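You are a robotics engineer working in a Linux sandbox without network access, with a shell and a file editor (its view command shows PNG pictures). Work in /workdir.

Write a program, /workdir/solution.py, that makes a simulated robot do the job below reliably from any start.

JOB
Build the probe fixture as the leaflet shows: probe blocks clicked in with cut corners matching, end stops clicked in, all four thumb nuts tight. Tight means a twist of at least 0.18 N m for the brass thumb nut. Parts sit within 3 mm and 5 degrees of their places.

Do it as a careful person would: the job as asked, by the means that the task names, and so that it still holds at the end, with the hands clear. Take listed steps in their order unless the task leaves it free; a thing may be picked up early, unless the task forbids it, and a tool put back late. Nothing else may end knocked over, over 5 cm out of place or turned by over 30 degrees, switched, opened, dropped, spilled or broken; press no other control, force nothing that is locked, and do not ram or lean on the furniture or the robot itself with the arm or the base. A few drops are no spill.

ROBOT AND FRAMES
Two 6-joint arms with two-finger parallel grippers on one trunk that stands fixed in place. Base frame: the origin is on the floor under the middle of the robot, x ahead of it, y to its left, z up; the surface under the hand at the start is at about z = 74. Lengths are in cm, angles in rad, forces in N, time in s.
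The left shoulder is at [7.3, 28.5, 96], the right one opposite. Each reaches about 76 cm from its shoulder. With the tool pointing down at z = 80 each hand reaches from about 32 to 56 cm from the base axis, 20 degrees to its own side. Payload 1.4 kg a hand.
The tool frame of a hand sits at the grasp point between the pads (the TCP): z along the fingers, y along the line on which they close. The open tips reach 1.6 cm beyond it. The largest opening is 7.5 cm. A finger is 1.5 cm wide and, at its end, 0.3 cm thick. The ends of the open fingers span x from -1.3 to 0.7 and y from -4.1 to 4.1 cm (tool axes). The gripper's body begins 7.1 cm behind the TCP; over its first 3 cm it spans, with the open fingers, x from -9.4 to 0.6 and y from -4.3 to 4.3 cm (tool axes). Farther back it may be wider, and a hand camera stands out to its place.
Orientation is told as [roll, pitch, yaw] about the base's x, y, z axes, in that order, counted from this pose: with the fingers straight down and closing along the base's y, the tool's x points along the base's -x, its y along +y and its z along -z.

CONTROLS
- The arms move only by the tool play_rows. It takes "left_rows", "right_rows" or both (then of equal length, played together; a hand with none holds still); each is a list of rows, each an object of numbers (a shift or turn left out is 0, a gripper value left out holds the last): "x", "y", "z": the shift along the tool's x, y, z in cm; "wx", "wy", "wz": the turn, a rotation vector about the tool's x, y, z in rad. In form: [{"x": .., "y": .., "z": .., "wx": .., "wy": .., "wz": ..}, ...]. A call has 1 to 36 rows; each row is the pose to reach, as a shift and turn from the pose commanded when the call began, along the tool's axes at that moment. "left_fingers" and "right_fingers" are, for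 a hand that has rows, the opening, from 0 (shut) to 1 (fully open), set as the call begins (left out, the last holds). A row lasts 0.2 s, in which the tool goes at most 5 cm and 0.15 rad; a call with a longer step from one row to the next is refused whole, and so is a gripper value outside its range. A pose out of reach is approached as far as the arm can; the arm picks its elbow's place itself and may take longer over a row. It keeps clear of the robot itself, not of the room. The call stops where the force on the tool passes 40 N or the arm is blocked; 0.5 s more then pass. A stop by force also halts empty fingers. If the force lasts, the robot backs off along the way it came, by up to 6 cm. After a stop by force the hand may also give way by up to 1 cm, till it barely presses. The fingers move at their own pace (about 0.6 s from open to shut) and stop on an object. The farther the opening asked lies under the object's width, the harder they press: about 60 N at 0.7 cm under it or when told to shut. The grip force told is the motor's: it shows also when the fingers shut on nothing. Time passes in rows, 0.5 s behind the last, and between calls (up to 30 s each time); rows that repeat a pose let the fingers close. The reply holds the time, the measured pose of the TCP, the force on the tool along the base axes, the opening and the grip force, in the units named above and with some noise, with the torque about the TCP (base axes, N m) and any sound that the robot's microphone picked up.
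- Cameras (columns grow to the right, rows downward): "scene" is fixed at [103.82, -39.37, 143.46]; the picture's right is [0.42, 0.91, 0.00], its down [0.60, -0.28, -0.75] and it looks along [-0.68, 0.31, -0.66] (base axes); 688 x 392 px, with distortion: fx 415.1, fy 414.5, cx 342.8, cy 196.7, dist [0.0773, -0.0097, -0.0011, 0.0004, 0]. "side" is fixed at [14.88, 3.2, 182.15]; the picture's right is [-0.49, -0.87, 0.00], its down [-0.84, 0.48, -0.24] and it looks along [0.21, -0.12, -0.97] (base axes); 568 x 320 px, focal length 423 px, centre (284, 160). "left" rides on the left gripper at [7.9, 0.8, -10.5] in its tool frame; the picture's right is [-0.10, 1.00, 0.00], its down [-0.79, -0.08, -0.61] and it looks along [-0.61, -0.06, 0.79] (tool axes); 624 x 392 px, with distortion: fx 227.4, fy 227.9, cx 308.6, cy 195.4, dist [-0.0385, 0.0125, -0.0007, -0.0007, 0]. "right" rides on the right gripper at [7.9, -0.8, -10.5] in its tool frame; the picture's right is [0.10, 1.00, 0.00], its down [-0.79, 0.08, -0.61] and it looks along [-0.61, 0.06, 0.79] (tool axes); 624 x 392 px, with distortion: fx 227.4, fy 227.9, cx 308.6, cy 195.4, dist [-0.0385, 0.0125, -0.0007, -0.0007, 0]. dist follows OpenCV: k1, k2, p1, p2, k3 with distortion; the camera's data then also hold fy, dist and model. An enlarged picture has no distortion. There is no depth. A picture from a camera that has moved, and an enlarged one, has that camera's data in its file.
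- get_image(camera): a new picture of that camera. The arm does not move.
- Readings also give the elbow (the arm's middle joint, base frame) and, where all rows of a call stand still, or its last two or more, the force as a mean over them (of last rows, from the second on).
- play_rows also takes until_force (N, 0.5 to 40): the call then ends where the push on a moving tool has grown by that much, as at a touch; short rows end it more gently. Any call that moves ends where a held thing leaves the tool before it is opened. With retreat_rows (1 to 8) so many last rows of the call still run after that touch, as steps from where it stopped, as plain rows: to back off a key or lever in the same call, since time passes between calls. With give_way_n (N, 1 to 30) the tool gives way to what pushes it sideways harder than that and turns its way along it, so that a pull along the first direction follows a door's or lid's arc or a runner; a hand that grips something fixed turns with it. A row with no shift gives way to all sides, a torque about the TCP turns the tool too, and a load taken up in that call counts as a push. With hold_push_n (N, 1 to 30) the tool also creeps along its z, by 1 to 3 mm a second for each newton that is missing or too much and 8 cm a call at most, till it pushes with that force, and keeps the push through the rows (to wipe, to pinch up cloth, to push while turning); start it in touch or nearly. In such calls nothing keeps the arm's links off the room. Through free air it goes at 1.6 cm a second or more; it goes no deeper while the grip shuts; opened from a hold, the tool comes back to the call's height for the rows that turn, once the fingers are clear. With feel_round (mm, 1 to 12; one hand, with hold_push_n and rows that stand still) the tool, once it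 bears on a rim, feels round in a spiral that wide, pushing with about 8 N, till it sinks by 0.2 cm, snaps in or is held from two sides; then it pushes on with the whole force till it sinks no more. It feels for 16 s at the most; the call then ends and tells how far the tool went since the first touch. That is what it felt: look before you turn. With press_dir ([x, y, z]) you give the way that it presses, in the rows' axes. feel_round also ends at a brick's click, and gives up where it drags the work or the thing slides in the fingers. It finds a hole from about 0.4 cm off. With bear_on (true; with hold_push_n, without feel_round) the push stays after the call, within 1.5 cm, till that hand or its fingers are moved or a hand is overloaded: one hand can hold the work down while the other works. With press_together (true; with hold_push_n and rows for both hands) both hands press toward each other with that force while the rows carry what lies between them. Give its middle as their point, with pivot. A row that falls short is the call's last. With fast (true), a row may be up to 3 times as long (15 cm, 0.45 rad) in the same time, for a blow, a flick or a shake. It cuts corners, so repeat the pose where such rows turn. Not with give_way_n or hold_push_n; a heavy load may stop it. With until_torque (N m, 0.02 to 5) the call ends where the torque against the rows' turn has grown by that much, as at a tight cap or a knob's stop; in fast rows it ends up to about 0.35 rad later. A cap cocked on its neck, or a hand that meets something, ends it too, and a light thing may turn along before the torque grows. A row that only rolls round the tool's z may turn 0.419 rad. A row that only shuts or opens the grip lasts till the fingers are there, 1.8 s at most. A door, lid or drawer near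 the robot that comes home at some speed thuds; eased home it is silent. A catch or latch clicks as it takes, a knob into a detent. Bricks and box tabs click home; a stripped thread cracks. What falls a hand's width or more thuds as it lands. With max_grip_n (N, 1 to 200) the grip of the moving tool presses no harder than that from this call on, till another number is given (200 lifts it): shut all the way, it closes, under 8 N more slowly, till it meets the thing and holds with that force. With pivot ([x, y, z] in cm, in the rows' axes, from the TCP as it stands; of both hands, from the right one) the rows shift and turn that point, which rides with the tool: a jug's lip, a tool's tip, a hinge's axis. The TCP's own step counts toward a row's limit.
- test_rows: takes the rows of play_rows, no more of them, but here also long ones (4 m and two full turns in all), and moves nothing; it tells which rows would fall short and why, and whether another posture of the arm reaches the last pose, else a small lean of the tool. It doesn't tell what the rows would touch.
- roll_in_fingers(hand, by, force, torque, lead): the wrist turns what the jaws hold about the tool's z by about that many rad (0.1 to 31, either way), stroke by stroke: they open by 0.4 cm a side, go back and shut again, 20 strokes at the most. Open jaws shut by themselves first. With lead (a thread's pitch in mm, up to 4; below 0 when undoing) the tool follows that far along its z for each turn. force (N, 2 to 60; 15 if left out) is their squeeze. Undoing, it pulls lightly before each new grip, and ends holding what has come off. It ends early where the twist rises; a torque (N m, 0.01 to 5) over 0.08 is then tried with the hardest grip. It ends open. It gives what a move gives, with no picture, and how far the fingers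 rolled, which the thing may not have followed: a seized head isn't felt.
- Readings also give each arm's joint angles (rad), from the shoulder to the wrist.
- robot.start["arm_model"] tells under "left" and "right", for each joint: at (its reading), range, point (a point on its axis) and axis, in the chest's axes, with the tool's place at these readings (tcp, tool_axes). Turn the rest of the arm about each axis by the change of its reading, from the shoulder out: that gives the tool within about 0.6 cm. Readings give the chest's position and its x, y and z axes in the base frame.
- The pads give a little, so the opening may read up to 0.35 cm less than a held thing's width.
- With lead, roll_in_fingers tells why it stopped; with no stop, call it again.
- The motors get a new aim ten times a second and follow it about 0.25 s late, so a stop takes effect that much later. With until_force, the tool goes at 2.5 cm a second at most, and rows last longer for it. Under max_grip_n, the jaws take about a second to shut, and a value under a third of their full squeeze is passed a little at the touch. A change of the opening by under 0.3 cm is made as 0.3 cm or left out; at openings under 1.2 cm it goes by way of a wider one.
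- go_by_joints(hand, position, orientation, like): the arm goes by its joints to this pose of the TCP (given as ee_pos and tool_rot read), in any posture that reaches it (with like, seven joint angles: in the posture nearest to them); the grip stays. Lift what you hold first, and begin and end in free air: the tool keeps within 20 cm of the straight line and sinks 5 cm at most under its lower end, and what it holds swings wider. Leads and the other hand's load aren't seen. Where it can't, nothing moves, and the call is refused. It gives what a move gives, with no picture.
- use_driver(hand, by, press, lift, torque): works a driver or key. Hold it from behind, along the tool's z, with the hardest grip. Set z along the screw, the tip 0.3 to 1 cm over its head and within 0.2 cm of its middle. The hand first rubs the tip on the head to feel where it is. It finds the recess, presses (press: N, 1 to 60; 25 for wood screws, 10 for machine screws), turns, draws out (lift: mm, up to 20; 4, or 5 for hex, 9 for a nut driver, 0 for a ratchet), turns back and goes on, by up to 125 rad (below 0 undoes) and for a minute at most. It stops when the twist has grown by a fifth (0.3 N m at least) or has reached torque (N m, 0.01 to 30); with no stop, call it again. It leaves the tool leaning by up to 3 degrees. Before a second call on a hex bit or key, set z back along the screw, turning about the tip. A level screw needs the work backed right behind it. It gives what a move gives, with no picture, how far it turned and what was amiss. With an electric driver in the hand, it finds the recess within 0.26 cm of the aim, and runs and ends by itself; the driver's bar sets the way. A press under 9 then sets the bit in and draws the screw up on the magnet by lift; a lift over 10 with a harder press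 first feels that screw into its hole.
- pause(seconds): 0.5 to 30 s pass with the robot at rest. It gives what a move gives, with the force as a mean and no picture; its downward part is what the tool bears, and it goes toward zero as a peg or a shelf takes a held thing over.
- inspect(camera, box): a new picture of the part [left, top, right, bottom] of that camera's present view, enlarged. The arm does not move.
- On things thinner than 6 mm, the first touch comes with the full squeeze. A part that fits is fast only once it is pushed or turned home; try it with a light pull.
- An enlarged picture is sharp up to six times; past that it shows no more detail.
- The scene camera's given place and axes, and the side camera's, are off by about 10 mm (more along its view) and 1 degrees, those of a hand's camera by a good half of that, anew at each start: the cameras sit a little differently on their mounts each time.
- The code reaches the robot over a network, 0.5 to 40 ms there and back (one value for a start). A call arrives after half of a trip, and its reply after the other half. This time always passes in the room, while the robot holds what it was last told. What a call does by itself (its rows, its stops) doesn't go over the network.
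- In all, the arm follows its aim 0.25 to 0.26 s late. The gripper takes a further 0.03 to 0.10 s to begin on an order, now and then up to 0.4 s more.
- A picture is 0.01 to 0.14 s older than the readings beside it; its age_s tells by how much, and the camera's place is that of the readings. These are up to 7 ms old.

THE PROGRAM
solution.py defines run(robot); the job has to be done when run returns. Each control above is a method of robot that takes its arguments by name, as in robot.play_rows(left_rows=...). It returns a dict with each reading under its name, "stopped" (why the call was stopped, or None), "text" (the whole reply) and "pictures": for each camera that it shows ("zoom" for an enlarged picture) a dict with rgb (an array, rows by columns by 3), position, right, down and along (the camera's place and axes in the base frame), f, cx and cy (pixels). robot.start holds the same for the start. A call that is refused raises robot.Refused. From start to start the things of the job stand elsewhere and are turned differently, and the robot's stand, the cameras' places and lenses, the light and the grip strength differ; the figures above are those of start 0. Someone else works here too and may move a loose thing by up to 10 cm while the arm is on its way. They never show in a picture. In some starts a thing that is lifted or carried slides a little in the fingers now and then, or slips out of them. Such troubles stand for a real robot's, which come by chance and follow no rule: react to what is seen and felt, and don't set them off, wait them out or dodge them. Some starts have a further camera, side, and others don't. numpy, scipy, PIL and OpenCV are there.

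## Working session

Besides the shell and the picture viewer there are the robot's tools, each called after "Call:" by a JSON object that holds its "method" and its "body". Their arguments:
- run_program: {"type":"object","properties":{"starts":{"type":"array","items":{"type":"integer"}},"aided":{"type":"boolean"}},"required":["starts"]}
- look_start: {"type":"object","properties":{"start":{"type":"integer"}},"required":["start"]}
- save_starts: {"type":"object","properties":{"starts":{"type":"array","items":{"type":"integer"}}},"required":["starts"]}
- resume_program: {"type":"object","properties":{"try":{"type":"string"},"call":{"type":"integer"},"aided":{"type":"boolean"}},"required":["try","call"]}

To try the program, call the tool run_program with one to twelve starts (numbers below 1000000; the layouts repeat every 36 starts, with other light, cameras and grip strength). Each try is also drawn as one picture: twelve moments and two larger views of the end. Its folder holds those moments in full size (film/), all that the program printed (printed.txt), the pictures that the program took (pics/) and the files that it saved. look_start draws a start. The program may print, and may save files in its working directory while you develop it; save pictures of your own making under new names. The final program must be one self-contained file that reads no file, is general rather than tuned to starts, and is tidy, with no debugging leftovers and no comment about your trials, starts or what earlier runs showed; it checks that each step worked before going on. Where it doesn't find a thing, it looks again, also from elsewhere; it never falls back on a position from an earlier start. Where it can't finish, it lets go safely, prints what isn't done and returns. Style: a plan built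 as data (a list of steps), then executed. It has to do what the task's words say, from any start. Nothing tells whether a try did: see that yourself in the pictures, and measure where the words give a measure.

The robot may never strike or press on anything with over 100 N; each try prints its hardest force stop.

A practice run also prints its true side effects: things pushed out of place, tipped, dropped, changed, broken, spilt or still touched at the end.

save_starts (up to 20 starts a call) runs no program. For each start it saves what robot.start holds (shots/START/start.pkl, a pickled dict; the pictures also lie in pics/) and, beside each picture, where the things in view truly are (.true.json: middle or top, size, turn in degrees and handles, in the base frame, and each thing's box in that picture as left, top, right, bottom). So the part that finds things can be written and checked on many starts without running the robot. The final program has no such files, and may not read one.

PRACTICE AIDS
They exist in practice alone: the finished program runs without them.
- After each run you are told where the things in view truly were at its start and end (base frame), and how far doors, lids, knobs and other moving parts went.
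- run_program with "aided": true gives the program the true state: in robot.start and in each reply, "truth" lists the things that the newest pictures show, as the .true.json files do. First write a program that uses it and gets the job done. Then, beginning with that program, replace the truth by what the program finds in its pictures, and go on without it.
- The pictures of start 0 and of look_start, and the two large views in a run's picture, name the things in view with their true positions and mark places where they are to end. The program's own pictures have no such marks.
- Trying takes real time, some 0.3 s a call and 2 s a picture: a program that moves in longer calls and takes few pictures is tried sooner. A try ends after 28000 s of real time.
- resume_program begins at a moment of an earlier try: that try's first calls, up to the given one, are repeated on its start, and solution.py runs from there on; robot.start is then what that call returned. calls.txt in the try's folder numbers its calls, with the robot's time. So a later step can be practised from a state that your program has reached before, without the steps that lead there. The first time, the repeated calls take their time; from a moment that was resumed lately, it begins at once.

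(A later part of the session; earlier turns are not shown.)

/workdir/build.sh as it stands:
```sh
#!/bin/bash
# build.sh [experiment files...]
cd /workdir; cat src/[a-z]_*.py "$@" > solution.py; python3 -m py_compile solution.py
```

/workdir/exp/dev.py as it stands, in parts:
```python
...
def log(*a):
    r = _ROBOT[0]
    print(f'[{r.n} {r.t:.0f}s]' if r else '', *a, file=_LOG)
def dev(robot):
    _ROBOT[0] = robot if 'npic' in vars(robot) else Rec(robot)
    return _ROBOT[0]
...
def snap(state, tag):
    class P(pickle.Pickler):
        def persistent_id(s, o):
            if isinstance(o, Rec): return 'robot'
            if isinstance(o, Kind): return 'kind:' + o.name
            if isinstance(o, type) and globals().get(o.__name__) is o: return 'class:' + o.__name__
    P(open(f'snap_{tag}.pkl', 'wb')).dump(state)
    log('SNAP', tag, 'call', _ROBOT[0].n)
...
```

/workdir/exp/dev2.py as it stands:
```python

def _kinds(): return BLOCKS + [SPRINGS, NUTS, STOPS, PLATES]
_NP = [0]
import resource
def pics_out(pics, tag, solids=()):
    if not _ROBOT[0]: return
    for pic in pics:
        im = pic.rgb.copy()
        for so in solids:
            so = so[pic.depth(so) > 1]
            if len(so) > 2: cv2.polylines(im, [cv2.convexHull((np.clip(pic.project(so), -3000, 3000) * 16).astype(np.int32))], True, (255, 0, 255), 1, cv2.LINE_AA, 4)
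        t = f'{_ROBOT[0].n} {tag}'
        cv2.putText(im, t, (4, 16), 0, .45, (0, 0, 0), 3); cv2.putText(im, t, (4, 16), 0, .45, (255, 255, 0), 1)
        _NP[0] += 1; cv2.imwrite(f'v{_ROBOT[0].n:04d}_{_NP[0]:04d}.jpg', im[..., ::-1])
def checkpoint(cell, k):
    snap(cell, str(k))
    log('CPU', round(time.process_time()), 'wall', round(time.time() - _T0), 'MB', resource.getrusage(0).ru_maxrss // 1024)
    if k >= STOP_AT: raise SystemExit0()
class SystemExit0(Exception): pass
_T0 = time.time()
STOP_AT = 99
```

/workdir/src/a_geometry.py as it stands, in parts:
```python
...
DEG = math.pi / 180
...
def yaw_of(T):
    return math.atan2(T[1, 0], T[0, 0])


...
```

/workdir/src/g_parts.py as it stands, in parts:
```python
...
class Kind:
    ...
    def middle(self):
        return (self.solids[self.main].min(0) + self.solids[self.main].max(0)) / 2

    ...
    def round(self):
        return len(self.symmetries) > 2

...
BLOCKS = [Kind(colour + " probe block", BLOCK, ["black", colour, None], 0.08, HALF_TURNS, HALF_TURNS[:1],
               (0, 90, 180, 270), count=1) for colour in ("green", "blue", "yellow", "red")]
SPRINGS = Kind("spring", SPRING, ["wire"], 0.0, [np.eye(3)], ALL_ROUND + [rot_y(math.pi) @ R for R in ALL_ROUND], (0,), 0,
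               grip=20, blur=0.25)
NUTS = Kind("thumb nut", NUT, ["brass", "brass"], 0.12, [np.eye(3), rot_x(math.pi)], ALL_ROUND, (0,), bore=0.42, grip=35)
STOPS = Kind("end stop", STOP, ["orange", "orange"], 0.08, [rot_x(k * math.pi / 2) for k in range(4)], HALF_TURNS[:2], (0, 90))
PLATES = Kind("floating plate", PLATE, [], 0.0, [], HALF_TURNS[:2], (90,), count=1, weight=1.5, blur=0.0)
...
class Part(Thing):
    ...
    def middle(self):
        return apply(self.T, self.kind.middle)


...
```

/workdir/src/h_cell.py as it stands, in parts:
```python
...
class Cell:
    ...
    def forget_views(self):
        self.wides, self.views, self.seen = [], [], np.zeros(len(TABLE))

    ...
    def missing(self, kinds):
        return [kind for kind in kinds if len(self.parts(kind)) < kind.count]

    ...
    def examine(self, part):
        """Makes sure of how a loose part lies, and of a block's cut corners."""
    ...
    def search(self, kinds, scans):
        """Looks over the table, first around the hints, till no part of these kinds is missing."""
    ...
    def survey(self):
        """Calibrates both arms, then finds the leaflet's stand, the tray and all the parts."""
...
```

```bash
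cd /workdir && cat src/d_arm.py src/b_shapes.py
```

```text
# ---------------------------------------------------------------- the arms

SHOULDER, UPPER_ARM, FOREARM, FOREARM_BEND, WRIST_LINK = 2.0, 26.4, 25.224, 0.24017, 7.39
WRIST_TO_TCP = np.array([4.40, 0.0, 16.64])
REAL_JOINTS = [0, 1, 3, 4, 5, 6]
FRICTION = np.array([0.15, 0.33, 0.2, 0.2, 0.27, 0.27]) * DEG
STIFFNESS = np.array([80.0, 80.0, 80.0, 10.0, 10.0, 10.0])  # of the joints' springs, N m per rad
STRAIGHTEST = 0.5       # the elbow's reading below which the arm is too stretched to be guided
MAX_OPENING = 7.5
PAD = np.array([-0.05, 0.0, 0.95])  # the middle of a finger's end, in the tool's frame
ROW_KEYS = ("x", "y", "z", "wx", "wy", "wz")


def forward(q, side):
    """Tool pose, joint places and joint axes in the arm's own frame; q may hold many postures."""
    q = np.asarray(q, float)
    plane = rot_z(side * q[..., 0])
    pitch = np.cumsum(q[..., 1:4], -1)
    shoulder = SHOULDER * plane[..., 0]
    elbow = shoulder + UPPER_ARM * (plane @ rot_y(pitch[..., 0]))[..., 2]
    wrist = elbow + FOREARM * (plane @ rot_y(pitch[..., 1] - FOREARM_BEND))[..., 2]
    link = plane @ rot_y(pitch[..., 2])
    centre = wrist + WRIST_LINK * link[..., 2]
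    hand = link @ rot_x(side * (q[..., 4] - math.pi / 2))
    R = hand @ rot_z(side * q[..., 5])
    places = np.stack([0 * shoulder, shoulder, elbow, wrist, centre, centre], -2)
    axes = np.stack([side * plane[..., 2]] + [plane[..., 1]] * 3 + [side * hand[..., 0], side * hand[..., 2]], -2)
    return pose(R, centre + R @ WRIST_TO_TCP), places, axes


def inverse(T, side):
    """Joint angles for tool poses in the arm's own frame; NaN where out of reach."""
    R = T[..., :3, :3]
    centre = T[..., :3, 3] - R @ WRIST_TO_TCP
    heading = np.arctan2(centre[..., 1], centre[..., 0])
    local = rot_z(-heading) @ R
    swing = -np.arcsin(np.clip(local[..., 1, 2], -1, 1))
    pitch = np.arctan2(local[..., 0, 2], local[..., 2, 2]) % (2 * math.pi)
    rest = rot_x(-swing) @ rot_y(-pitch) @ local
    out = norm(centre[..., :2]) - SHOULDER - WRIST_LINK * np.sin(pitch)
    up = centre[..., 2] - WRIST_LINK * np.cos(pitch)
    cosine = (out ** 2 + up ** 2 - UPPER_ARM ** 2 - FOREARM ** 2) / (2 * UPPER_ARM * FOREARM)
    bend = np.arccos(np.where(np.abs(cosine) < 1, cosine, np.nan))
    lean = np.arctan2(out, up) - np.arctan2(FOREARM * np.sin(bend), UPPER_ARM + FOREARM * np.cos(bend))
    elbow = bend + FOREARM_BEND
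    return np.stack([side * heading, lean, elbow, pitch - lean - elbow, side * swing + math.pi / 2,
                     side * np.arctan2(rest[..., 1, 0], rest[..., 0, 0])], -1)


def gravity_torques(T, places, axes):
    """Rough joint torques (N m) of the links' weight."""
    hand = T[..., :3, 3] + T[..., :3, :3] @ np.array([-3.8, 0.0, -11.7])
    middles = (places[..., 1:4, :] + places[..., 2:5, :]) / 2
    links = [(1.2, middles[..., 0, :], 2), (1.0, middles[..., 1, :], 3), (0.45, middles[..., 2, :], 4), (1.2, hand, 6)]
    torque = np.zeros(axes.shape[:-1])
    for mass, middle, borne_by in links:
        lever = middle[..., None, :] - places[..., :borne_by, :]
        torque[..., :borne_by] += 0.098 * mass * np.cross(axes[..., :borne_by, :], -lever)[..., 2]
    return torque


def twists(frame):
    """Matrix that turns a small motion in a frame's own axes into the same motion in the outer ones."""
    R, p = frame[..., :3, :3], frame[..., :3, 3]
    turn = np.concatenate([np.cross(p[..., None], R, axis=-2), R], -2)
    return np.concatenate([np.concatenate([R, 0 * R], -2), turn], -1)


def softened(information, scatter):
    """The information that is left of a measurement with this much scatter on top."""
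    return np.linalg.solve(np.eye(6) + information @ scatter, information)


class ArmModel:
    """Turns joint readings into true poses, and learns how from sights of the board and the fingertips."""

    MOUNT, EYE, OFFSET, SAG, PLAY = (slice(6 * i, 6 * i + 6) for i in range(5))
    SPREAD = np.r_[3.0, 3.0, 1.5, 0.6 * DEG, 1.0 * DEG, 6 * DEG,
                   0.5, 0.5, 0.9, 0.6 * DEG, 0.6 * DEG, 0.6 * DEG,
                   np.array([1e-3, 0.7, 0.7, 2.5, 2.5, 2.5]) * DEG,
                   np.array([1e-3, 0.05, 0.1, 0.25, 0.4, 0.2]) * DEG,
                   np.array([1e-3, 1e-3, 1e-3, 0.2, 0.15, 0.15]) * DEG]
    SCATTER = np.diag(np.square([0.04, 0.04, 0.04, 0.1 * DEG, 0.1 * DEG, 0.1 * DEG]))
    FINGER_SCATTER = np.diag(np.square([0.02, 0.02, 0.03, 0.2 * DEG, 0.5 * DEG, 0.2 * DEG]))

    def __init__(self, side, mount, eye):
        self.side, self.told_mount, self.told_eye = side, mount, eye
        self.sights, self.fingers = [], []
        self.covariance = np.diag(self.SPREAD ** 2)
        self.set(np.zeros(30))

    def set(self, x):
        self.x = x
        self.mount, self.eye = self.told_mount @ motion(x[self.MOUNT]), self.told_eye @ motion(x[self.EYE])

    def bend(self, q):
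        torque = gravity_torques(*forward(q, self.side))
        return self.x[self.OFFSET] + self.x[self.SAG] * torque + self.x[self.PLAY] * np.tanh(torque / 0.08)

    def tool(self, q):
        return self.mount @ forward(q + self.bend(q), self.side)[0]

    def joints(self, T):
        """The readings at which the tool truly is at T."""
        q = inverse(inv(self.mount) @ T, self.side)
        return q - self.bend(q - self.x[self.OFFSET])

    def camera_slopes(self, q):
        """Camera poses, and how each parameter moves them (about the board's origin, in its axes)."""
        torque = gravity_torques(*forward(q, self.side))
        T, places, axes = forward(q + self.bend(q), self.side)
        camera = self.mount @ T @ self.eye
        axes = axes @ self.mount[:3, :3].T
        joint = np.swapaxes(np.concatenate([np.cross(apply(self.mount, places), axes), axes], -1), -1, -2)
        blocks = [np.broadcast_to(twists(self.mount), joint.shape), twists(camera), joint,
                  joint * torque[..., None, :], joint * np.tanh(torque / 0.08)[..., None, :]]
        return camera, np.concatenate(blocks, -1)

    def doubt(self, q):
        """Covariance of the board's pose as it will appear to the camera at q."""
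        J = self.camera_slopes(q)[1]
        return J @ self.covariance @ J.T + self.SCATTER

    def add_sight(self, q, camera, information):
        self.sights.append((q, camera, softened(information, self.SCATTER)))
        del self.sights[12:-60]
        self.learn()

    def add_fingers(self, fit):
        """Takes in the tool's pose as fitted in the camera's frame."""
        self.fingers.append(fit)
        self.learn()

    def learn(self):
        for _ in range(3):
            A, b = np.diag(self.SPREAD ** -2), -self.x / self.SPREAD ** 2
            if self.sights:
                q, seen, weight = (np.array(column) for column in zip(*self.sights))
                camera, J = self.camera_slopes(q)
                E = camera @ inv(seen)
                error = np.c_[E[:, :3, 3], rotvec(E[:, :3, :3])]
                misfit = np.einsum("ni,nij,nj->n", error, weight, error)
                JW = np.swapaxes(J, 1, 2) @ weight / (1 + misfit / (12 + 2 * np.median(misfit)))[:, None, None]
                A, b = A + (JW @ J).sum(0), b - (JW @ error[..., None]).sum(0)[:, 0]
            for fit in self.fingers:
                J, weight = twists(self.eye), softened(fit.information, self.FINGER_SCATTER)
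                A[self.EYE, self.EYE] += J.T @ weight @ J
                b[self.EYE] -= J.T @ weight @ six(self.eye @ fit.T)
            self.covariance = np.linalg.inv(A)
            self.set(self.x + self.covariance @ b)


def eased(steps):
    """Fractions of a way, one a row, that start and end gently; no step exceeds 1 / steps."""
    if steps <= 0.3:
        return np.ones(1)
    n = int(math.ceil(1.25 * steps + 1.5))
    while True:
        t = (np.arange(n) + 0.5) / n
        speed = np.minimum(1, np.minimum(t * n / 1.6, (1 - t) * n / 2.6))
        if speed.max() / speed.sum() * steps <= 1:
            return np.cumsum(speed) / speed.sum()
        n += 1


class Arm:
    """One arm with its gripper and camera.  Poses are true ones, in the board's frame."""

    def __init__(self, robot, name, world_from_base):
        self.robot, self.name, self.side = robot, name, 1 if name == "right" else -1
        start = robot.start
        layout = start["arm_model"][name]
        self.root = shift(*(np.array(start["chest position"]) + [*layout["point"][0][:2], layout["point"][1][2]]))
        self.limits = np.array(layout["range"])[REAL_JOINTS]
        self.take(start)
        self.lens = {k: v for k, v in start["pictures"][name].items() if k != "rgb"}
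        self.frame = np.array(start["pictures"][name]["rgb"].shape[1::-1])
        eye = inv(self.root @ self.read) @ camera_pose(self.lens)
        self.model = ArmModel(self.side, world_from_base @ self.root, eye)
        self.aim = self.read
        self.correction = np.eye(4)
        self.latched, self.pushing, self.lag = False, 0.0, np.zeros(3)
        self.held = self.hand = self.grip_view = None   # the part in the fingers, its pose in the tool's frame, its picture

    def take(self, reply):
        """Stores a reply's readings."""
        self.reply = reply
        roll, pitch, yaw = reply[self.name + "_tool_rot"]
        R = rot_z(yaw) @ rot_y(pitch) @ rot_x(roll) @ TOOL_DOWN
        self.read = inv(self.root) @ pose(R, reply[self.name + "_ee_pos"])
        q, coarse = inverse(self.read, self.side), np.array(reply[self.name + "_joint angles"])[REAL_JOINTS]
        self.q = q if np.abs(q - coarse).max() < 0.02 else coarse
        self.width = reply[self.name + "_gripper_width"]
        self.force = np.array(reply.get(self.name + "_mean force", reply[self.name + "_force"]))

    @property
    def tool(self):
        return self.correction @ self.model.tool(self.q)

    @property
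    def camera(self):
        return self.tool @ self.model.eye

    @property
    def load(self):
        return None if self.held is None else apply(self.hand, self.held.kind.points)

    def joints(self, T):
        return self.model.joints(inv(self.correction) @ T)

    def slack(self, q):
        """How far postures stay from the joints' ends and from the stretched elbow; below 0 if unusable."""
        slack = np.minimum((q - self.limits[:, 0]).min(-1), (self.limits[:, 1] - q).min(-1))
        return np.nan_to_num(np.minimum(slack, (q[..., 2] - STRAIGHTEST - 0.03) / 1.2), nan=-1.0)

    def poses_for(self, q):
        """The poses to send for these aims of the joints, kept within what the joints can do."""
        q = q + np.maximum(STRAIGHTEST - q[..., 2:3], 0) * [0, -0.5, 1, -0.5, 0, 0]
        return forward(np.clip(q, self.limits[:, 0] + 0.01, self.limits[:, 1] - 0.01), self.side)[0]

    def call(self, control, **arguments):
        """Uses one of the robot's controls, and listens for a catch that snaps shut or pops open."""
        reply = getattr(self.robot, control)(**arguments)
        for sound in re.findall("snap|click|pop", reply["text"]):
            log("heard", sound)
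            self.latched = sound != "pop"
        return reply

    def play(self, aims, opening=None, **options):
        """Sends the motors through these aims, a row or more each.  Returns why it stopped, if it did."""
        way, stretch = [], 3 if options.get("fast") else 1
        for before, T in zip([self.aim, *aims], aims):
            step = six(inv(before) @ T)
            n = int(max(norm(step[:3]) / 4.8, norm(step[3:]) / 0.145) / stretch) + 1
            way += [before @ motion(step * (k + 1) / n) for k in range(n)]
        if opening is not None:
            options[self.name + "_fingers"] = float(np.clip(opening / MAX_OPENING, 0, 1))
        for first in range(0, len(way), 36):
            part = way[first:first + 36]
            rows = [dict(zip(ROW_KEYS, six(inv(self.aim) @ T).round(5).tolist())) for T in part]
            self.take(self.call("play_rows", **{self.name + "_rows": rows}, **options))
            self.aim = part[-1]
            stopped = self.reply["stopped"] or ("out of reach" if "out of reach" in self.reply["text"] else None)
            if stopped:
                log("stopped", stopped, re.findall("as the arm can.*", self.reply["text"]))
                self.relax()
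                return stopped
        return None

    def relax(self):
        """Makes the pose that the arm has its aim: it then presses on nothing, and the aim is known exactly."""
        self.aim, self.pushing, name = self.read, 0.0, self.name
        self.take(self.call("go_by_joints", hand=name, position=self.reply[name + "_ee_pos"],
                            orientation=self.reply[name + "_tool_rot"], like=self.reply[name + "_joint angles"]))

    def grip(self, opening, rows=1, **options):
        self.play([self.aim] * rows, opening, **options)

    def lead_for(self, q, force, point):
        """How far the joints' aims must lie beyond q for the tool to exert a force (N) at a point."""
        _, places, axes = forward(q + self.model.bend(q), self.side)
        mount = self.correction @ self.model.mount
        moments = np.cross(np.expand_dims(point, -2) - apply(mount, places), force) / 100
        return (axes @ mount[:3, :3].T * moments).sum(-1) / STIFFNESS

    def strain(self, q, rows, hold):
        """Moves the joints' aims straight to q, wherever the joints themselves are held."""
        now = inverse(self.aim, self.side)
        now = np.where(np.isfinite(now), now, self.q)
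        way = np.linspace(now, q, int(max(rows, np.abs(q - now).sum() / 0.05 + 1)) + 1)[1:]
        return self.play(self.poses_for(np.array([*way, *[q] * hold])))

    def bearing(self, q, push=0.0):
        """The joints' lead with which the tool bears its load and pushes it down with so many newtons."""
        middle, weight = (PAD, 0.0) if self.held is None else (apply(self.hand, self.held.kind.middle), self.held.kind.weight)
        T = self.correction @ self.model.tool(q)
        return self.lead_for(q, UP * (weight - push), T[..., :3, 3] + T[..., :3, :3] @ middle)

    def push(self, force):
        """Pushes straight down from where the tool stands."""
        self.pushing = force
        return self.strain(self.q + self.bearing(self.q, force), 2, 1)

    def aims_through(self, postures, speed=1.0, push=0.0):
        """Timed aims that take the joints through the postures; they lead each joint by its friction."""
        way = np.array([self.q, *postures])
        fine = np.concatenate([np.linspace(a, b, 8, endpoint=False) for a, b in zip(way, way[1:])] + [way[-1:]])
        T = forward(fine, self.side)[0]
        steps = inv(T[:-1]) @ T[1:]
        cost = np.maximum(norm(steps[:, :3, 3]) / 3.9, norm(rotvec(steps[:, :3, :3])) / 0.12) / speed
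        total = np.r_[0, np.cumsum(cost + 1e-9)]
        marks = eased(total[-1]) * total[-1]
        rows = np.stack([np.interp(marks, total, column) for column in fine.T], -1)
        lead = np.nan_to_num(inverse(self.aim, self.side) - self.q) - self.bearing(self.q, self.pushing)
        lead, self.pushing = np.clip(lead, -4 * FRICTION, 4 * FRICTION), push
        bound, aims = np.maximum(FRICTION, np.abs(lead)), []
        low, high = np.where(lead < 0, -bound, -FRICTION), np.where(lead > 0, bound, FRICTION)
        for row, step in zip(rows, np.diff(rows, axis=0, prepend=self.q[None])):
            fade = np.exp(-np.abs(step).max() / 0.15)
            low, high = -FRICTION + (low + FRICTION) * fade, FRICTION + (high - FRICTION) * fade
            lead = np.clip(lead + 5 * step, low, high)
            aims.append(row + lead)
        return self.poses_for(np.array(aims) + self.bearing(rows, push))

    def line(self, T, start=None):
        """Postures along the straight way of the tool to T."""
        start = self.tool if start is None else start
        way = six(inv(start) @ T)
        n = int(max(norm(way[:3]) / 1.5, norm(way[3:]) / 0.1)) + 1
        return self.joints(np.array([start @ motion(way * (k + 1) / n) for k in range(n)]))

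    def follow(self, postures, speed=1.0, push=0.0, **options):
        if (self.slack(np.array(postures)) < 0).any():
            raise Trouble("the way is out of reach")
        self.lag = np.zeros(3)
        return self.play(self.aims_through(postures, speed, push), **options)

    def rise(self, height, speed=0.6):
        """Lifts the tool straight up, or as far as the arm reaches."""
        way = self.line(shift(z=height) @ self.tool)
        way = way[np.cumprod(self.slack(way) > 0.005) > 0]
        if len(way):
            self.follow(way, speed)

    def miss(self, T, point=PAD):
        """How far a point of the tool is from where the pose T has it."""
        return apply(self.tool, point) - apply(T, point)

    def step_to(self, T, point=PAD):
        """A short, slow move to T, aimed off by what a point of the tool has missed by in the steps before."""
        q = self.joints(shift(*-self.lag) @ T)
        if self.slack(q) < 0:
            raise Trouble("the way is out of reach")
        if self.strain(q + self.bearing(q), 5, 0):
            raise Trouble(f"the {self.name} arm was stopped on its way")
        miss = self.miss(T, point)
        self.lag, self.pushing = np.clip(self.lag + 0.6 * miss, -0.3, 0.3), 0.0
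        return miss

    def look(self, points=None, border=6.0, max_zoom=6.0):
        """A picture from the hand camera, enlarged to the points (the whole view if left out)."""
        low, high = np.zeros(2), self.frame.astype(float)
        if points is not None:
            c = apply(inv(self.camera), points)
            xy = np.clip(c[:, :2] / np.maximum(c[:, 2:], 1.0), -1.6, 1.6)
            r2 = (xy ** 2).sum(1, keepdims=True)
            xy = xy * (1 + self.lens["dist"][0] * r2 + self.lens["dist"][1] * r2 ** 2)
            uv = xy * self.lens["f"] + [self.lens["cx"], self.lens["cy"]]
            a, b = np.clip(uv.min(0) - border, low, high), np.clip(uv.max(0) + border, low, high)
            half = np.maximum((b - a) / 2, self.frame / max_zoom / 2.4)
            middle = np.clip((a + b) / 2, half, high - half)
            low, high = middle - half, middle + half
        data = self.call("inspect", camera=self.name, box=[round(float(v), 1) for v in (*low, *high)])["pictures"]["zoom"]
        pic = Picture(data, self.camera)
        pic.paint([apply(self.tool, solid) for solid in gripper_solids(self.width)],
                  pic.f * (0.008 if self.model.fingers else 0.09), pic.hidden)
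        return pic

    def look_at(self, point, span=7):
        """A close-up of the square of this width around a point."""
        return self.look(point + box(span - 2, span - 2, -2, 2)).closeup(point, span)


# ---------------------------------------------------------------- shapes of the kit and the gripper

TABLE_HEIGHT = 74.0
BOARD_TOP, SOCKET_TOP, POST_TOP = 1.8, 2.65, 5.9
BOARD = box(16.0, 23.0, BOARD_TOP - 0.6, BOARD_TOP)
DOTS = [(-3.3, -4.9), (-3.3, 4.9), (3.3, -4.9), (3.3, 4.9)]
SOCKETS = [(-3.3, -1.95), (-3.3, 1.95), (3.3, -1.95), (3.3, 1.95)]
POSTS = [(5.8, 9.2), (5.8, -9.2), (-5.8, 9.2), (-5.8, -9.2)]
BASE = ([box(16.0, 23.0, 0, BOARD_TOP)] + [keyed(2.55, 3.35, 0.62, BOARD_TOP, SOCKET_TOP, at) for at in SOCKETS]
        + [cylinder(0.4, BOARD_TOP, POST_TOP, at) for at in POSTS])

TRAY_TOP = 0.7
TRAY_COLUMNS = (-8.25, -2.75, 2.75, 8.25)
TRAY = ([box(22.6, 22.6, 0, TRAY_TOP)] + [box(2.9, 3.7, TRAY_TOP, 1.4, (8.25, y)) for y in TRAY_COLUMNS]
        + [box(2.4, 1.6, TRAY_TOP, 1.4, (2.5, y)) for y in TRAY_COLUMNS]
        + [cylinder(0.33, TRAY_TOP, 1.5, (x, y)) for x in (-8.25, -3.0) for y in TRAY_COLUMNS])

LEAFLET_LEAN = 30 * DEG
LEAFLET = box(1.0, 42.6, 0, 30.3, (0.2, 0))

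PLATE_TOP = 0.6
POCKETS = [(3.3, 5.25), (3.3, -5.25), (-3.3, 5.25), (-3.3, -5.25)]
PLATE = ([box(14.6, 21.4, 0, PLATE_TOP), box(1.35, 6.9, PLATE_TOP, 2.6)]
         + [box(2.06, 1.38, PLATE_TOP, 1.3, at) for at in POCKETS])

BLOCK = [keyed(2.04, 2.86, 0.48, 0, 0.75), box(2.6, 3.4, 0.75, 1.9), box(1.8, 3.1, 1.9, 3.0)]
SPRING = [cylinder(0.7, 0, 2.6)]
NUT = [cylinder(0.8, 0, 0.95), cylinder(1.28, 0.95, 2.0)]
STOP = [box(1.6, 0.9, 0, 0.7), box(2.1, 1.3, 0.7, 2.0)]

# A finger's sections from its end back: z, rear x, front x, thickness.
FINGER = np.array([[1.6, -0.8, 0.7, 0.28], [-1.0, -3.5, 0.65, 0.79], [-4.2, -7.5, 0.65, 2.15],
                   [-4.7, -9.55, 0.65, 2.25], [-7.1, -9.55, 0.65, 2.25]])
# The rim of a finger's end as its own camera sees it, from the outer face round to the rear edge.
FINGER_RIM = np.array([[0.62, 1.1, -1.7], [0.62, 0.79, -1.0], [0.68, 0.28, 1.6], [0.7, 0.0, 1.6],
                       [-0.58, 0.0, 1.6], [-1.6, 0.0, 0.5]])


def finger_solid(width, side, sections):
    return np.array([[x, side * (width / 2 + t), z] for z, rear, front, thick in sections
                     for x in (rear, front) for t in (0, thick)])


def gripper_solids(width):
    """Convex pieces of the gripper in the tool's frame."""
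    fingers = [finger_solid(width, side, FINGER[i:i + 2]) for side in (-1, 1) for i in range(len(FINGER) - 1)]
    return fingers + [box(10.4, max(8.8, width + 4.6), -9.0, -5.9, (-4.4, 0))]


@functools.lru_cache(maxsize=64)
def gripper_points(width):
    """Balls (places and radii, in the tool's frame) that stand for the gripper, its camera and the wrist."""
    balls = []
    for z in (1.6, 1.3, 1.0, 0.65, 0.3, -0.1, -0.6, -1.2, -1.9, -2.7, -3.7, -4.8, -6.0):
        rear, front, thick = (np.interp(-z, -FINGER[:, 0], column) for column in FINGER[:, 1:].T)
        radius = 0.0 if z > 0.5 else thick / 2
        xs = np.linspace(rear + radius, front - radius, int((front - rear) / max(0.35, 0.8 * thick)) + 2)
        balls += [(x, side * (width / 2 + t), z, radius) for x in xs for side in (-1, 1)
                  for t in {radius, thick - radius}]
    balls += [(x, y, -7.4, 1.5) for x in np.linspace(-8.4, -0.5, 5) for y in np.linspace(-3.4, 3.4, 5)]
    balls += [(-4.4, 0, z, radius) for z, radius in ((-11, 3.4), (-14, 3.6), (-17, 4.2), (-20.5, 4.4), (-24, 4.4))]
    balls += [(8.7, y, -11.4, 1.9) for y in (-0.8, 0.8)] + [(x, 0, -12.8, 1.9) for x in (0.5, 3.0, 5.5)]
    balls = np.array(balls)
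    return balls[:, :3], balls[:, 3] + 0.05 * np.maximum(0.5 - balls[:, 2], 0)
```

```bash
cd /workdir && sed -n 1,110p src/g_parts.py; grep -n "^def \|^class " src/a_geometry.py src/c_vision.py src/f_board.py src/g_parts.py; cat tmp/t.py; ls runs; du -sh runs; df -h /workdir | tail -1
```

```text
# ---------------------------------------------------------------- the loose parts and how they lie

@dataclass(eq=False)
class Kind:
    """A kind of part.  Its frame has the origin under its middle and z up, as it is to be fitted."""
    name: str
    solids: list
    colours: list           # for each solid: its channel, or None if it doesn't show as a surface
    rounding: float         # radius of the main solid's edges
    lookalikes: list        # turns about the main solid's middle that leave it looking the same
    symmetries: list        # turns about the main solid's middle that give the same part
    closings: tuple         # the tool's yaws, in the part's frame, at which the fingers can take it
    main: int = 1
    bore: float = 0.0       # radius of a hole along z
    count: int = 4
    grip: float = 200.0     # the hardest squeeze for it, N
    weight: float = 0.0     # N, where it matters to the arm
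    blur: float = 0.15      # how far a picture may misplace it when it is in the fingers

    @property
    def colour(self):
        return self.colours[self.main]

    @property
    def middle(self):
        return (self.solids[self.main].min(0) + self.solids[self.main].max(0)) / 2

    @property
    def corners(self):
        return np.concatenate(self.solids)

    def points(self):
        """Its corners and some points of its faces."""
        return np.concatenate([self.corners] + [Hull.of(solid).points[::12] for solid in self.solids])

    @property
    def round(self):
        return len(self.symmetries) > 2

    def copies(self, T):
        """All poses in which the part is just as it is at T."""
        return T @ np.array([about(self.middle, R) for R in self.symmetries])

    def attitudes(self):
        """Orientations, spread over all there are, in which the coloured solids look different."""
        shown = np.concatenate([s for s, c in zip(self.solids, self.colours) if c == self.colour]) - self.middle
        ways = sorted((w for w in itertools.product((0, 1, -1), repeat=3) if any(w)), key=lambda w: np.abs(w).sum())
        probes = unit(np.array(ways) + [0.3, 0.1, 0.2])
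        turns, shapes = [], np.zeros((1, len(probes)))
        for way, yaw in itertools.product(ways, np.arange(24) * 15 * DEG):
            R = rot_z(yaw) @ turn_between(np.add(way, [1e-6, 0, 0]), UP)
            shape = (shown @ R.T @ probes.T).max(0)
            if np.abs(shapes - shape).max(1).min() > 0.12:
                turns.append(R)
                shapes = np.r_[shapes, shape[None]]
        return np.array(turns)


HALF_TURNS = [np.eye(3), rot_z(math.pi), rot_x(math.pi), rot_y(math.pi)]
ALL_ROUND = list(rot_z(np.arange(24) * 15 * DEG))
BLOCKS = [Kind(colour + " probe block", BLOCK, ["black", colour, None], 0.08, HALF_TURNS, HALF_TURNS[:1],
               (0, 90, 180, 270), count=1) for colour in ("green", "blue", "yellow", "red")]
SPRINGS = Kind("spring", SPRING, ["wire"], 0.0, [np.eye(3)], ALL_ROUND + [rot_y(math.pi) @ R for R in ALL_ROUND], (0,), 0,
               grip=20, blur=0.25)
NUTS = Kind("thumb nut", NUT, ["brass", "brass"], 0.12, [np.eye(3), rot_x(math.pi)], ALL_ROUND, (0,), bore=0.42, grip=35)
STOPS = Kind("end stop", STOP, ["orange", "orange"], 0.08, [rot_x(k * math.pi / 2) for k in range(4)], HALF_TURNS[:2], (0, 90))
PLATES = Kind("floating plate", PLATE, [], 0.0, [], HALF_TURNS[:2], (90,), count=1, weight=1.5, blur=0.0)
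WARM = [BLOCKS[2], NUTS, STOPS]     # kinds whose colours may be taken for one another
LOOKS = [BLOCKS[:1], BLOCKS[1:2], BLOCKS[3:], WARM, [SPRINGS]]
GROUNDS = ("tray", "base", PLATES.name)
LETTERING = box(1.6, 17, BOARD_TOP, BOARD_TOP, (-7.0, 0))
BOARD_SIDES = [box(0, 23, 0, BOARD_TOP, (x, 0)) for x in (-8, 8)] + [box(16, 0, 0, BOARD_TOP, (0, y)) for y in (-11.5, 11.5)]
DECOYS = {"base": {"orange": BASE, "brass": BASE, "yellow": BASE[1:5],
                   "wire": BASE[1:] + BOARD_SIDES + [LETTERING] + [ring(0.7, BOARD_TOP, at) for at in DOTS]},
          "tray": {"wire": TRAY[1:]}, PLATES.name: {"wire": PLATE}}


@dataclass(eq=False)
class Part(Thing):
    kind: Kind = None
    keyed: bool = False     # whether a block's cut corners have been seen
    sure: bool = False      # whether its pose is known well enough to take it
    failures: int = 0       # how often it has been tried
    refusals: int = 0       # how often it would not go into its socket

    @property
    def middle(self):
        return apply(self.T, self.kind.middle)


def shrunk(solid, by):
    """A box or cylinder with its faces moved inward."""
    middle, half = (solid.min(0) + solid.max(0)) / 2, np.ptp(solid, axis=0) / 2
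    return middle + (solid - middle) * (half - by) / half


def covered(pic, T, points, things):
    """Which of the points (in the frame T) the things hide from the picture's camera."""
    hidden = np.zeros(len(points), bool)
    sight = np.linspace(T[:3, 3], pic.T[:3, 3], 16)
    for thing in things:
        eye, local, line = (apply(inv(thing.T), p) for p in (pic.T[:3, 3], apply(T, points), sight))
        for solid in thing.solids:
            if norm(np.maximum(np.maximum(solid.min(0) - line, line - solid.max(0)), 0)).min() < 3.2:
                hidden |= Hull.of(solid).hides(eye, local)
    return hidden
src/a_geometry.py:30:class Trouble(Exception):
src/a_geometry.py:34:def norm(v):
src/a_geometry.py:38:def unit(v):
src/a_geometry.py:43:def rot(v):
src/a_geometry.py:47:def rotvec(R):
src/a_geometry.py:51:def axis_rot(axis, angle):
src/a_geometry.py:63:def rot_x(angle):
src/a_geometry.py:67:def rot_y(angle):
src/a_geometry.py:71:def rot_z(angle):
src/a_geometry.py:75:def pose(R=None, p=(0.0, 0.0, 0.0)):
src/a_geometry.py:82:def shift(x=0.0, y=0.0, z=0.0):
src/a_geometry.py:86:def inv(T):
src/a_geometry.py:91:def apply(T, points):
src/a_geometry.py:98:def motion(x):
src/a_geometry.py:103:def six(T):
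src/a_geometry.py:108:def about(point, R):
src/a_geometry.py:113:def turn_between(a, b):
src/a_geometry.py:119:def tilt_of(T):
src/a_geometry.py:123:def yaw_of(T):
src/a_geometry.py:127:def box(size_x, size_y, z0, z1, at=(0.0, 0.0)):
src/a_geometry.py:132:def keyed(size_x, size_y, cut, z0, z1, at=(0.0, 0.0)):
src/a_geometry.py:139:def ring(radius, z, at=(0.0, 0.0), n=32):
src/a_geometry.py:144:def cylinder(radius, z0, z1, at=(0.0, 0.0), n=32):
src/a_geometry.py:148:class Hull:
src/c_vision.py:4:def sample(image, uv):
src/c_vision.py:11:def camera_pose(data):
src/c_vision.py:16:def straightened(data):
src/c_vision.py:22:def disc(radius):
src/c_vision.py:27:class Picture:
src/c_vision.py:105:def ramp(x, low, high):
src/c_vision.py:109:def wiry(r, g, b, v, scale=CLOSEUP_SCALE):
src/c_vision.py:120:def blackish(r, g, b, v):
src/c_vision.py:147:class Contour:
src/c_vision.py:161:def outline(pic, T, solid, channel, step=5.0, **options):
src/c_vision.py:170:def chain(pic, T, starts, ends, channel, step=5.0, **options):
src/c_vision.py:182:def peak(profile, weight):
src/c_vision.py:190:def find_edges(pic, T, contour, reach, hidden):
src/c_vision.py:232:class Fit:
src/c_vision.py:240:def fit_pose(pics, contours, T, spread, reaches, hidden=None, centre=None, play=1e-3):
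src/f_board.py:5:def top_view(pic, channel, z, xs, ys):
src/f_board.py:13:def spot(pics, channel, z, pattern, middle, span, yaws=(0.0,)):
src/f_board.py:48:def visible_marks(pic, marked, things, grow):
src/f_board.py:69:def fit_marks(pics, marked, things, prior, blur, start=np.eye(4)):
src/f_board.py:78:def locate(arm, pic, marked, things):
src/f_board.py:97:def refit(thing, pics, things, prior, blur):
src/f_board.py:105:def find_leaflet(pics):
src/f_board.py:126:def sight_fingers(arm):
src/f_board.py:145:def calibrate(arm, things, rng, count):
src/g_parts.py:6:class Kind:
src/g_parts.py:83:class Part(Thing):
src/g_parts.py:95:def shrunk(solid, by):
src/g_parts.py:101:def covered(pic, T, points, things):
src/g_parts.py:113:def decoys(pic, kind, things, grow=0.0):
src/g_parts.py:124:def part_contours(kind, things=()):
src/g_parts.py:154:def agreement(kind, pics, T, things=(), colours=None):
src/g_parts.py:173:def meeting_point(pics, rays, guess):
src/g_parts.py:181:def rough_poses(kind, pics, guess, things):
src/g_parts.py:205:def resting_side(T):
src/g_parts.py:211:def levelled(T, up):
src/g_parts.py:216:def prior_of(T, across, upward, tilt, yaw):
src/g_parts.py:222:def resting_gap(kind, T, things):
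src/g_parts.py:229:def find_pose(kind, pics, guess, things):
src/g_parts.py:259:def identify(kinds, pics, guess, things, least):
src/g_parts.py:273:def key_evidence(part, pic, things):
src/g_parts.py:305:def track(kind, pic, T, things, prior, reach):
src/g_parts.py:321:def displacement(before, after, solids):
exec(open('/workdir/lib.py').read())
def case(s,k,kind,mid,T,goalstep):
    c=restore(f'runs/033_start{s}/snap_{k}.pkl')
    part=min(c.parts(kind),key=lambda p:norm(p.middle-mid))
    if T is not None:part.T=T(kind,mid)
    st=PLAN[goalstep];goal=c.named(st.carrier).T@shift(*st.place)
    H=Holds.of(kind)
    print('==',s,kind.name,part.middle,part.T[2,:3])
    for arm in c.arms:
        now=hold_costs(arm,kind,kind.copies(part.T),c.others(part))[0]+H.costs
        fin=hold_costs(arm,kind,kind.copies(goal)[:24],c.others(part))[0]
        reach=np.isfinite(reach_costs(arm,kind.copies(part.T)[:,None]@H.tools[:,0])).any(0)
        f=lambda m:[(kind.closings[i//48],round(H.pitches[i]/DEG)) for i in np.flatnonzero(m)]
        print(arm.name,'dist',norm((part.middle-arm.model.mount[:3,3])[:2]).round(1),'reach',reach.sum(),'now',f(np.isfinite(now).any(1)),'\n     finish',f(np.isfinite(fin).any(1)))
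    return c,part
def P(up,yaw):
    def f(kind,mid):
        R=turn_between(np.add(up,1e-6),UP);R=rot_z(yaw*DEG-yaw_of(R))@R
        return pose(R,mid-R@kind.middle)
    return f
case(12,0,BLOCKS[0],np.array([15.58,-39.06,1.33]),P([0,0,1],-85),0)
case(16,12,STOPS,np.array([.37,-37.52,1.35]),P([0,1,0],-134),16)
case(22,2,BLOCKS[2],np.array([5.37,-13.48,1.3]),P([-1,0,0],160),2)
case(4,7,SPRINGS,np.array([6.4,-39.99,.7]),None,7)
case(25,3,BLOCKS[3],np.array([5.89,-29.95,2.1]),P([0,0,1],0),3)
014_start10
014_start16
014_start22
014_start26
014_start35
014_start7
022_start7
023_start10
023_start12
023_start16
023_start21
023_start22
023_start25
023_start26
023_start35
023_start4
024_start0
024_start18
025_start18
026_start18
027_start18
028_start0
028_start18
029_start0
029_start18
029_start20
029_start28
029_start31
029_start33
030_start0
030_start18
031_start12
031_start14
031_start19
031_start2
031_start21
031_start24
031_start5
032_start0
032_start18
032_start20
032_start28
032_start31
032_start33
033_start1
033_start10
033_start12
033_start16
033_start18
033_start22
033_start25
033_start28
033_start31
033_start33
033_start4
033_start7
7.6G	runs
/dev/vda        252G  9.3G   72G  12% /
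```

```bash
cd /workdir && cat > exp/surv.py <<'E'

def run(robot):
    robot = dev(robot)
    try:
        cell = Cell(robot)
        cell.survey()
        checkpoint(cell, 0)
        kinds = BLOCKS + [SPRINGS, NUTS, STOPS, PLATES]
        for _ in range(3):
            for part in sorted([p for p in cell.things if isinstance(p, Part)], key=lambda p: -p.middle[1]):
                try: cell.examine(part)
                except Trouble as e: log("TROUBLE", e)
            if not cell.missing(kinds) and all(p.sure or p.kind is PLATES for p in cell.things if isinstance(p, Part)): break
            cell.search(kinds, 8)
        cell.forget_views()
        snap(cell, 'ex')
        for p in cell.things:
            if isinstance(p, Part): log('PART', p.name, p.middle, p.T[2, :3], round(yaw_of(p.T) / DEG), p.sure)
        print('missing', [k.name for k in cell.missing(kinds)], 't', robot.t)
    except Exception: print(traceback.format_exc()[-1200:]); log(traceback.format_exc())
E
./build.sh exp/dev.py exp/dev2.py exp/surv.py && rm -rf runs/022* runs/023* runs/024* runs/025* runs/026* runs/027* runs/028* runs/029* runs/030*
```

```text
(no output)
```

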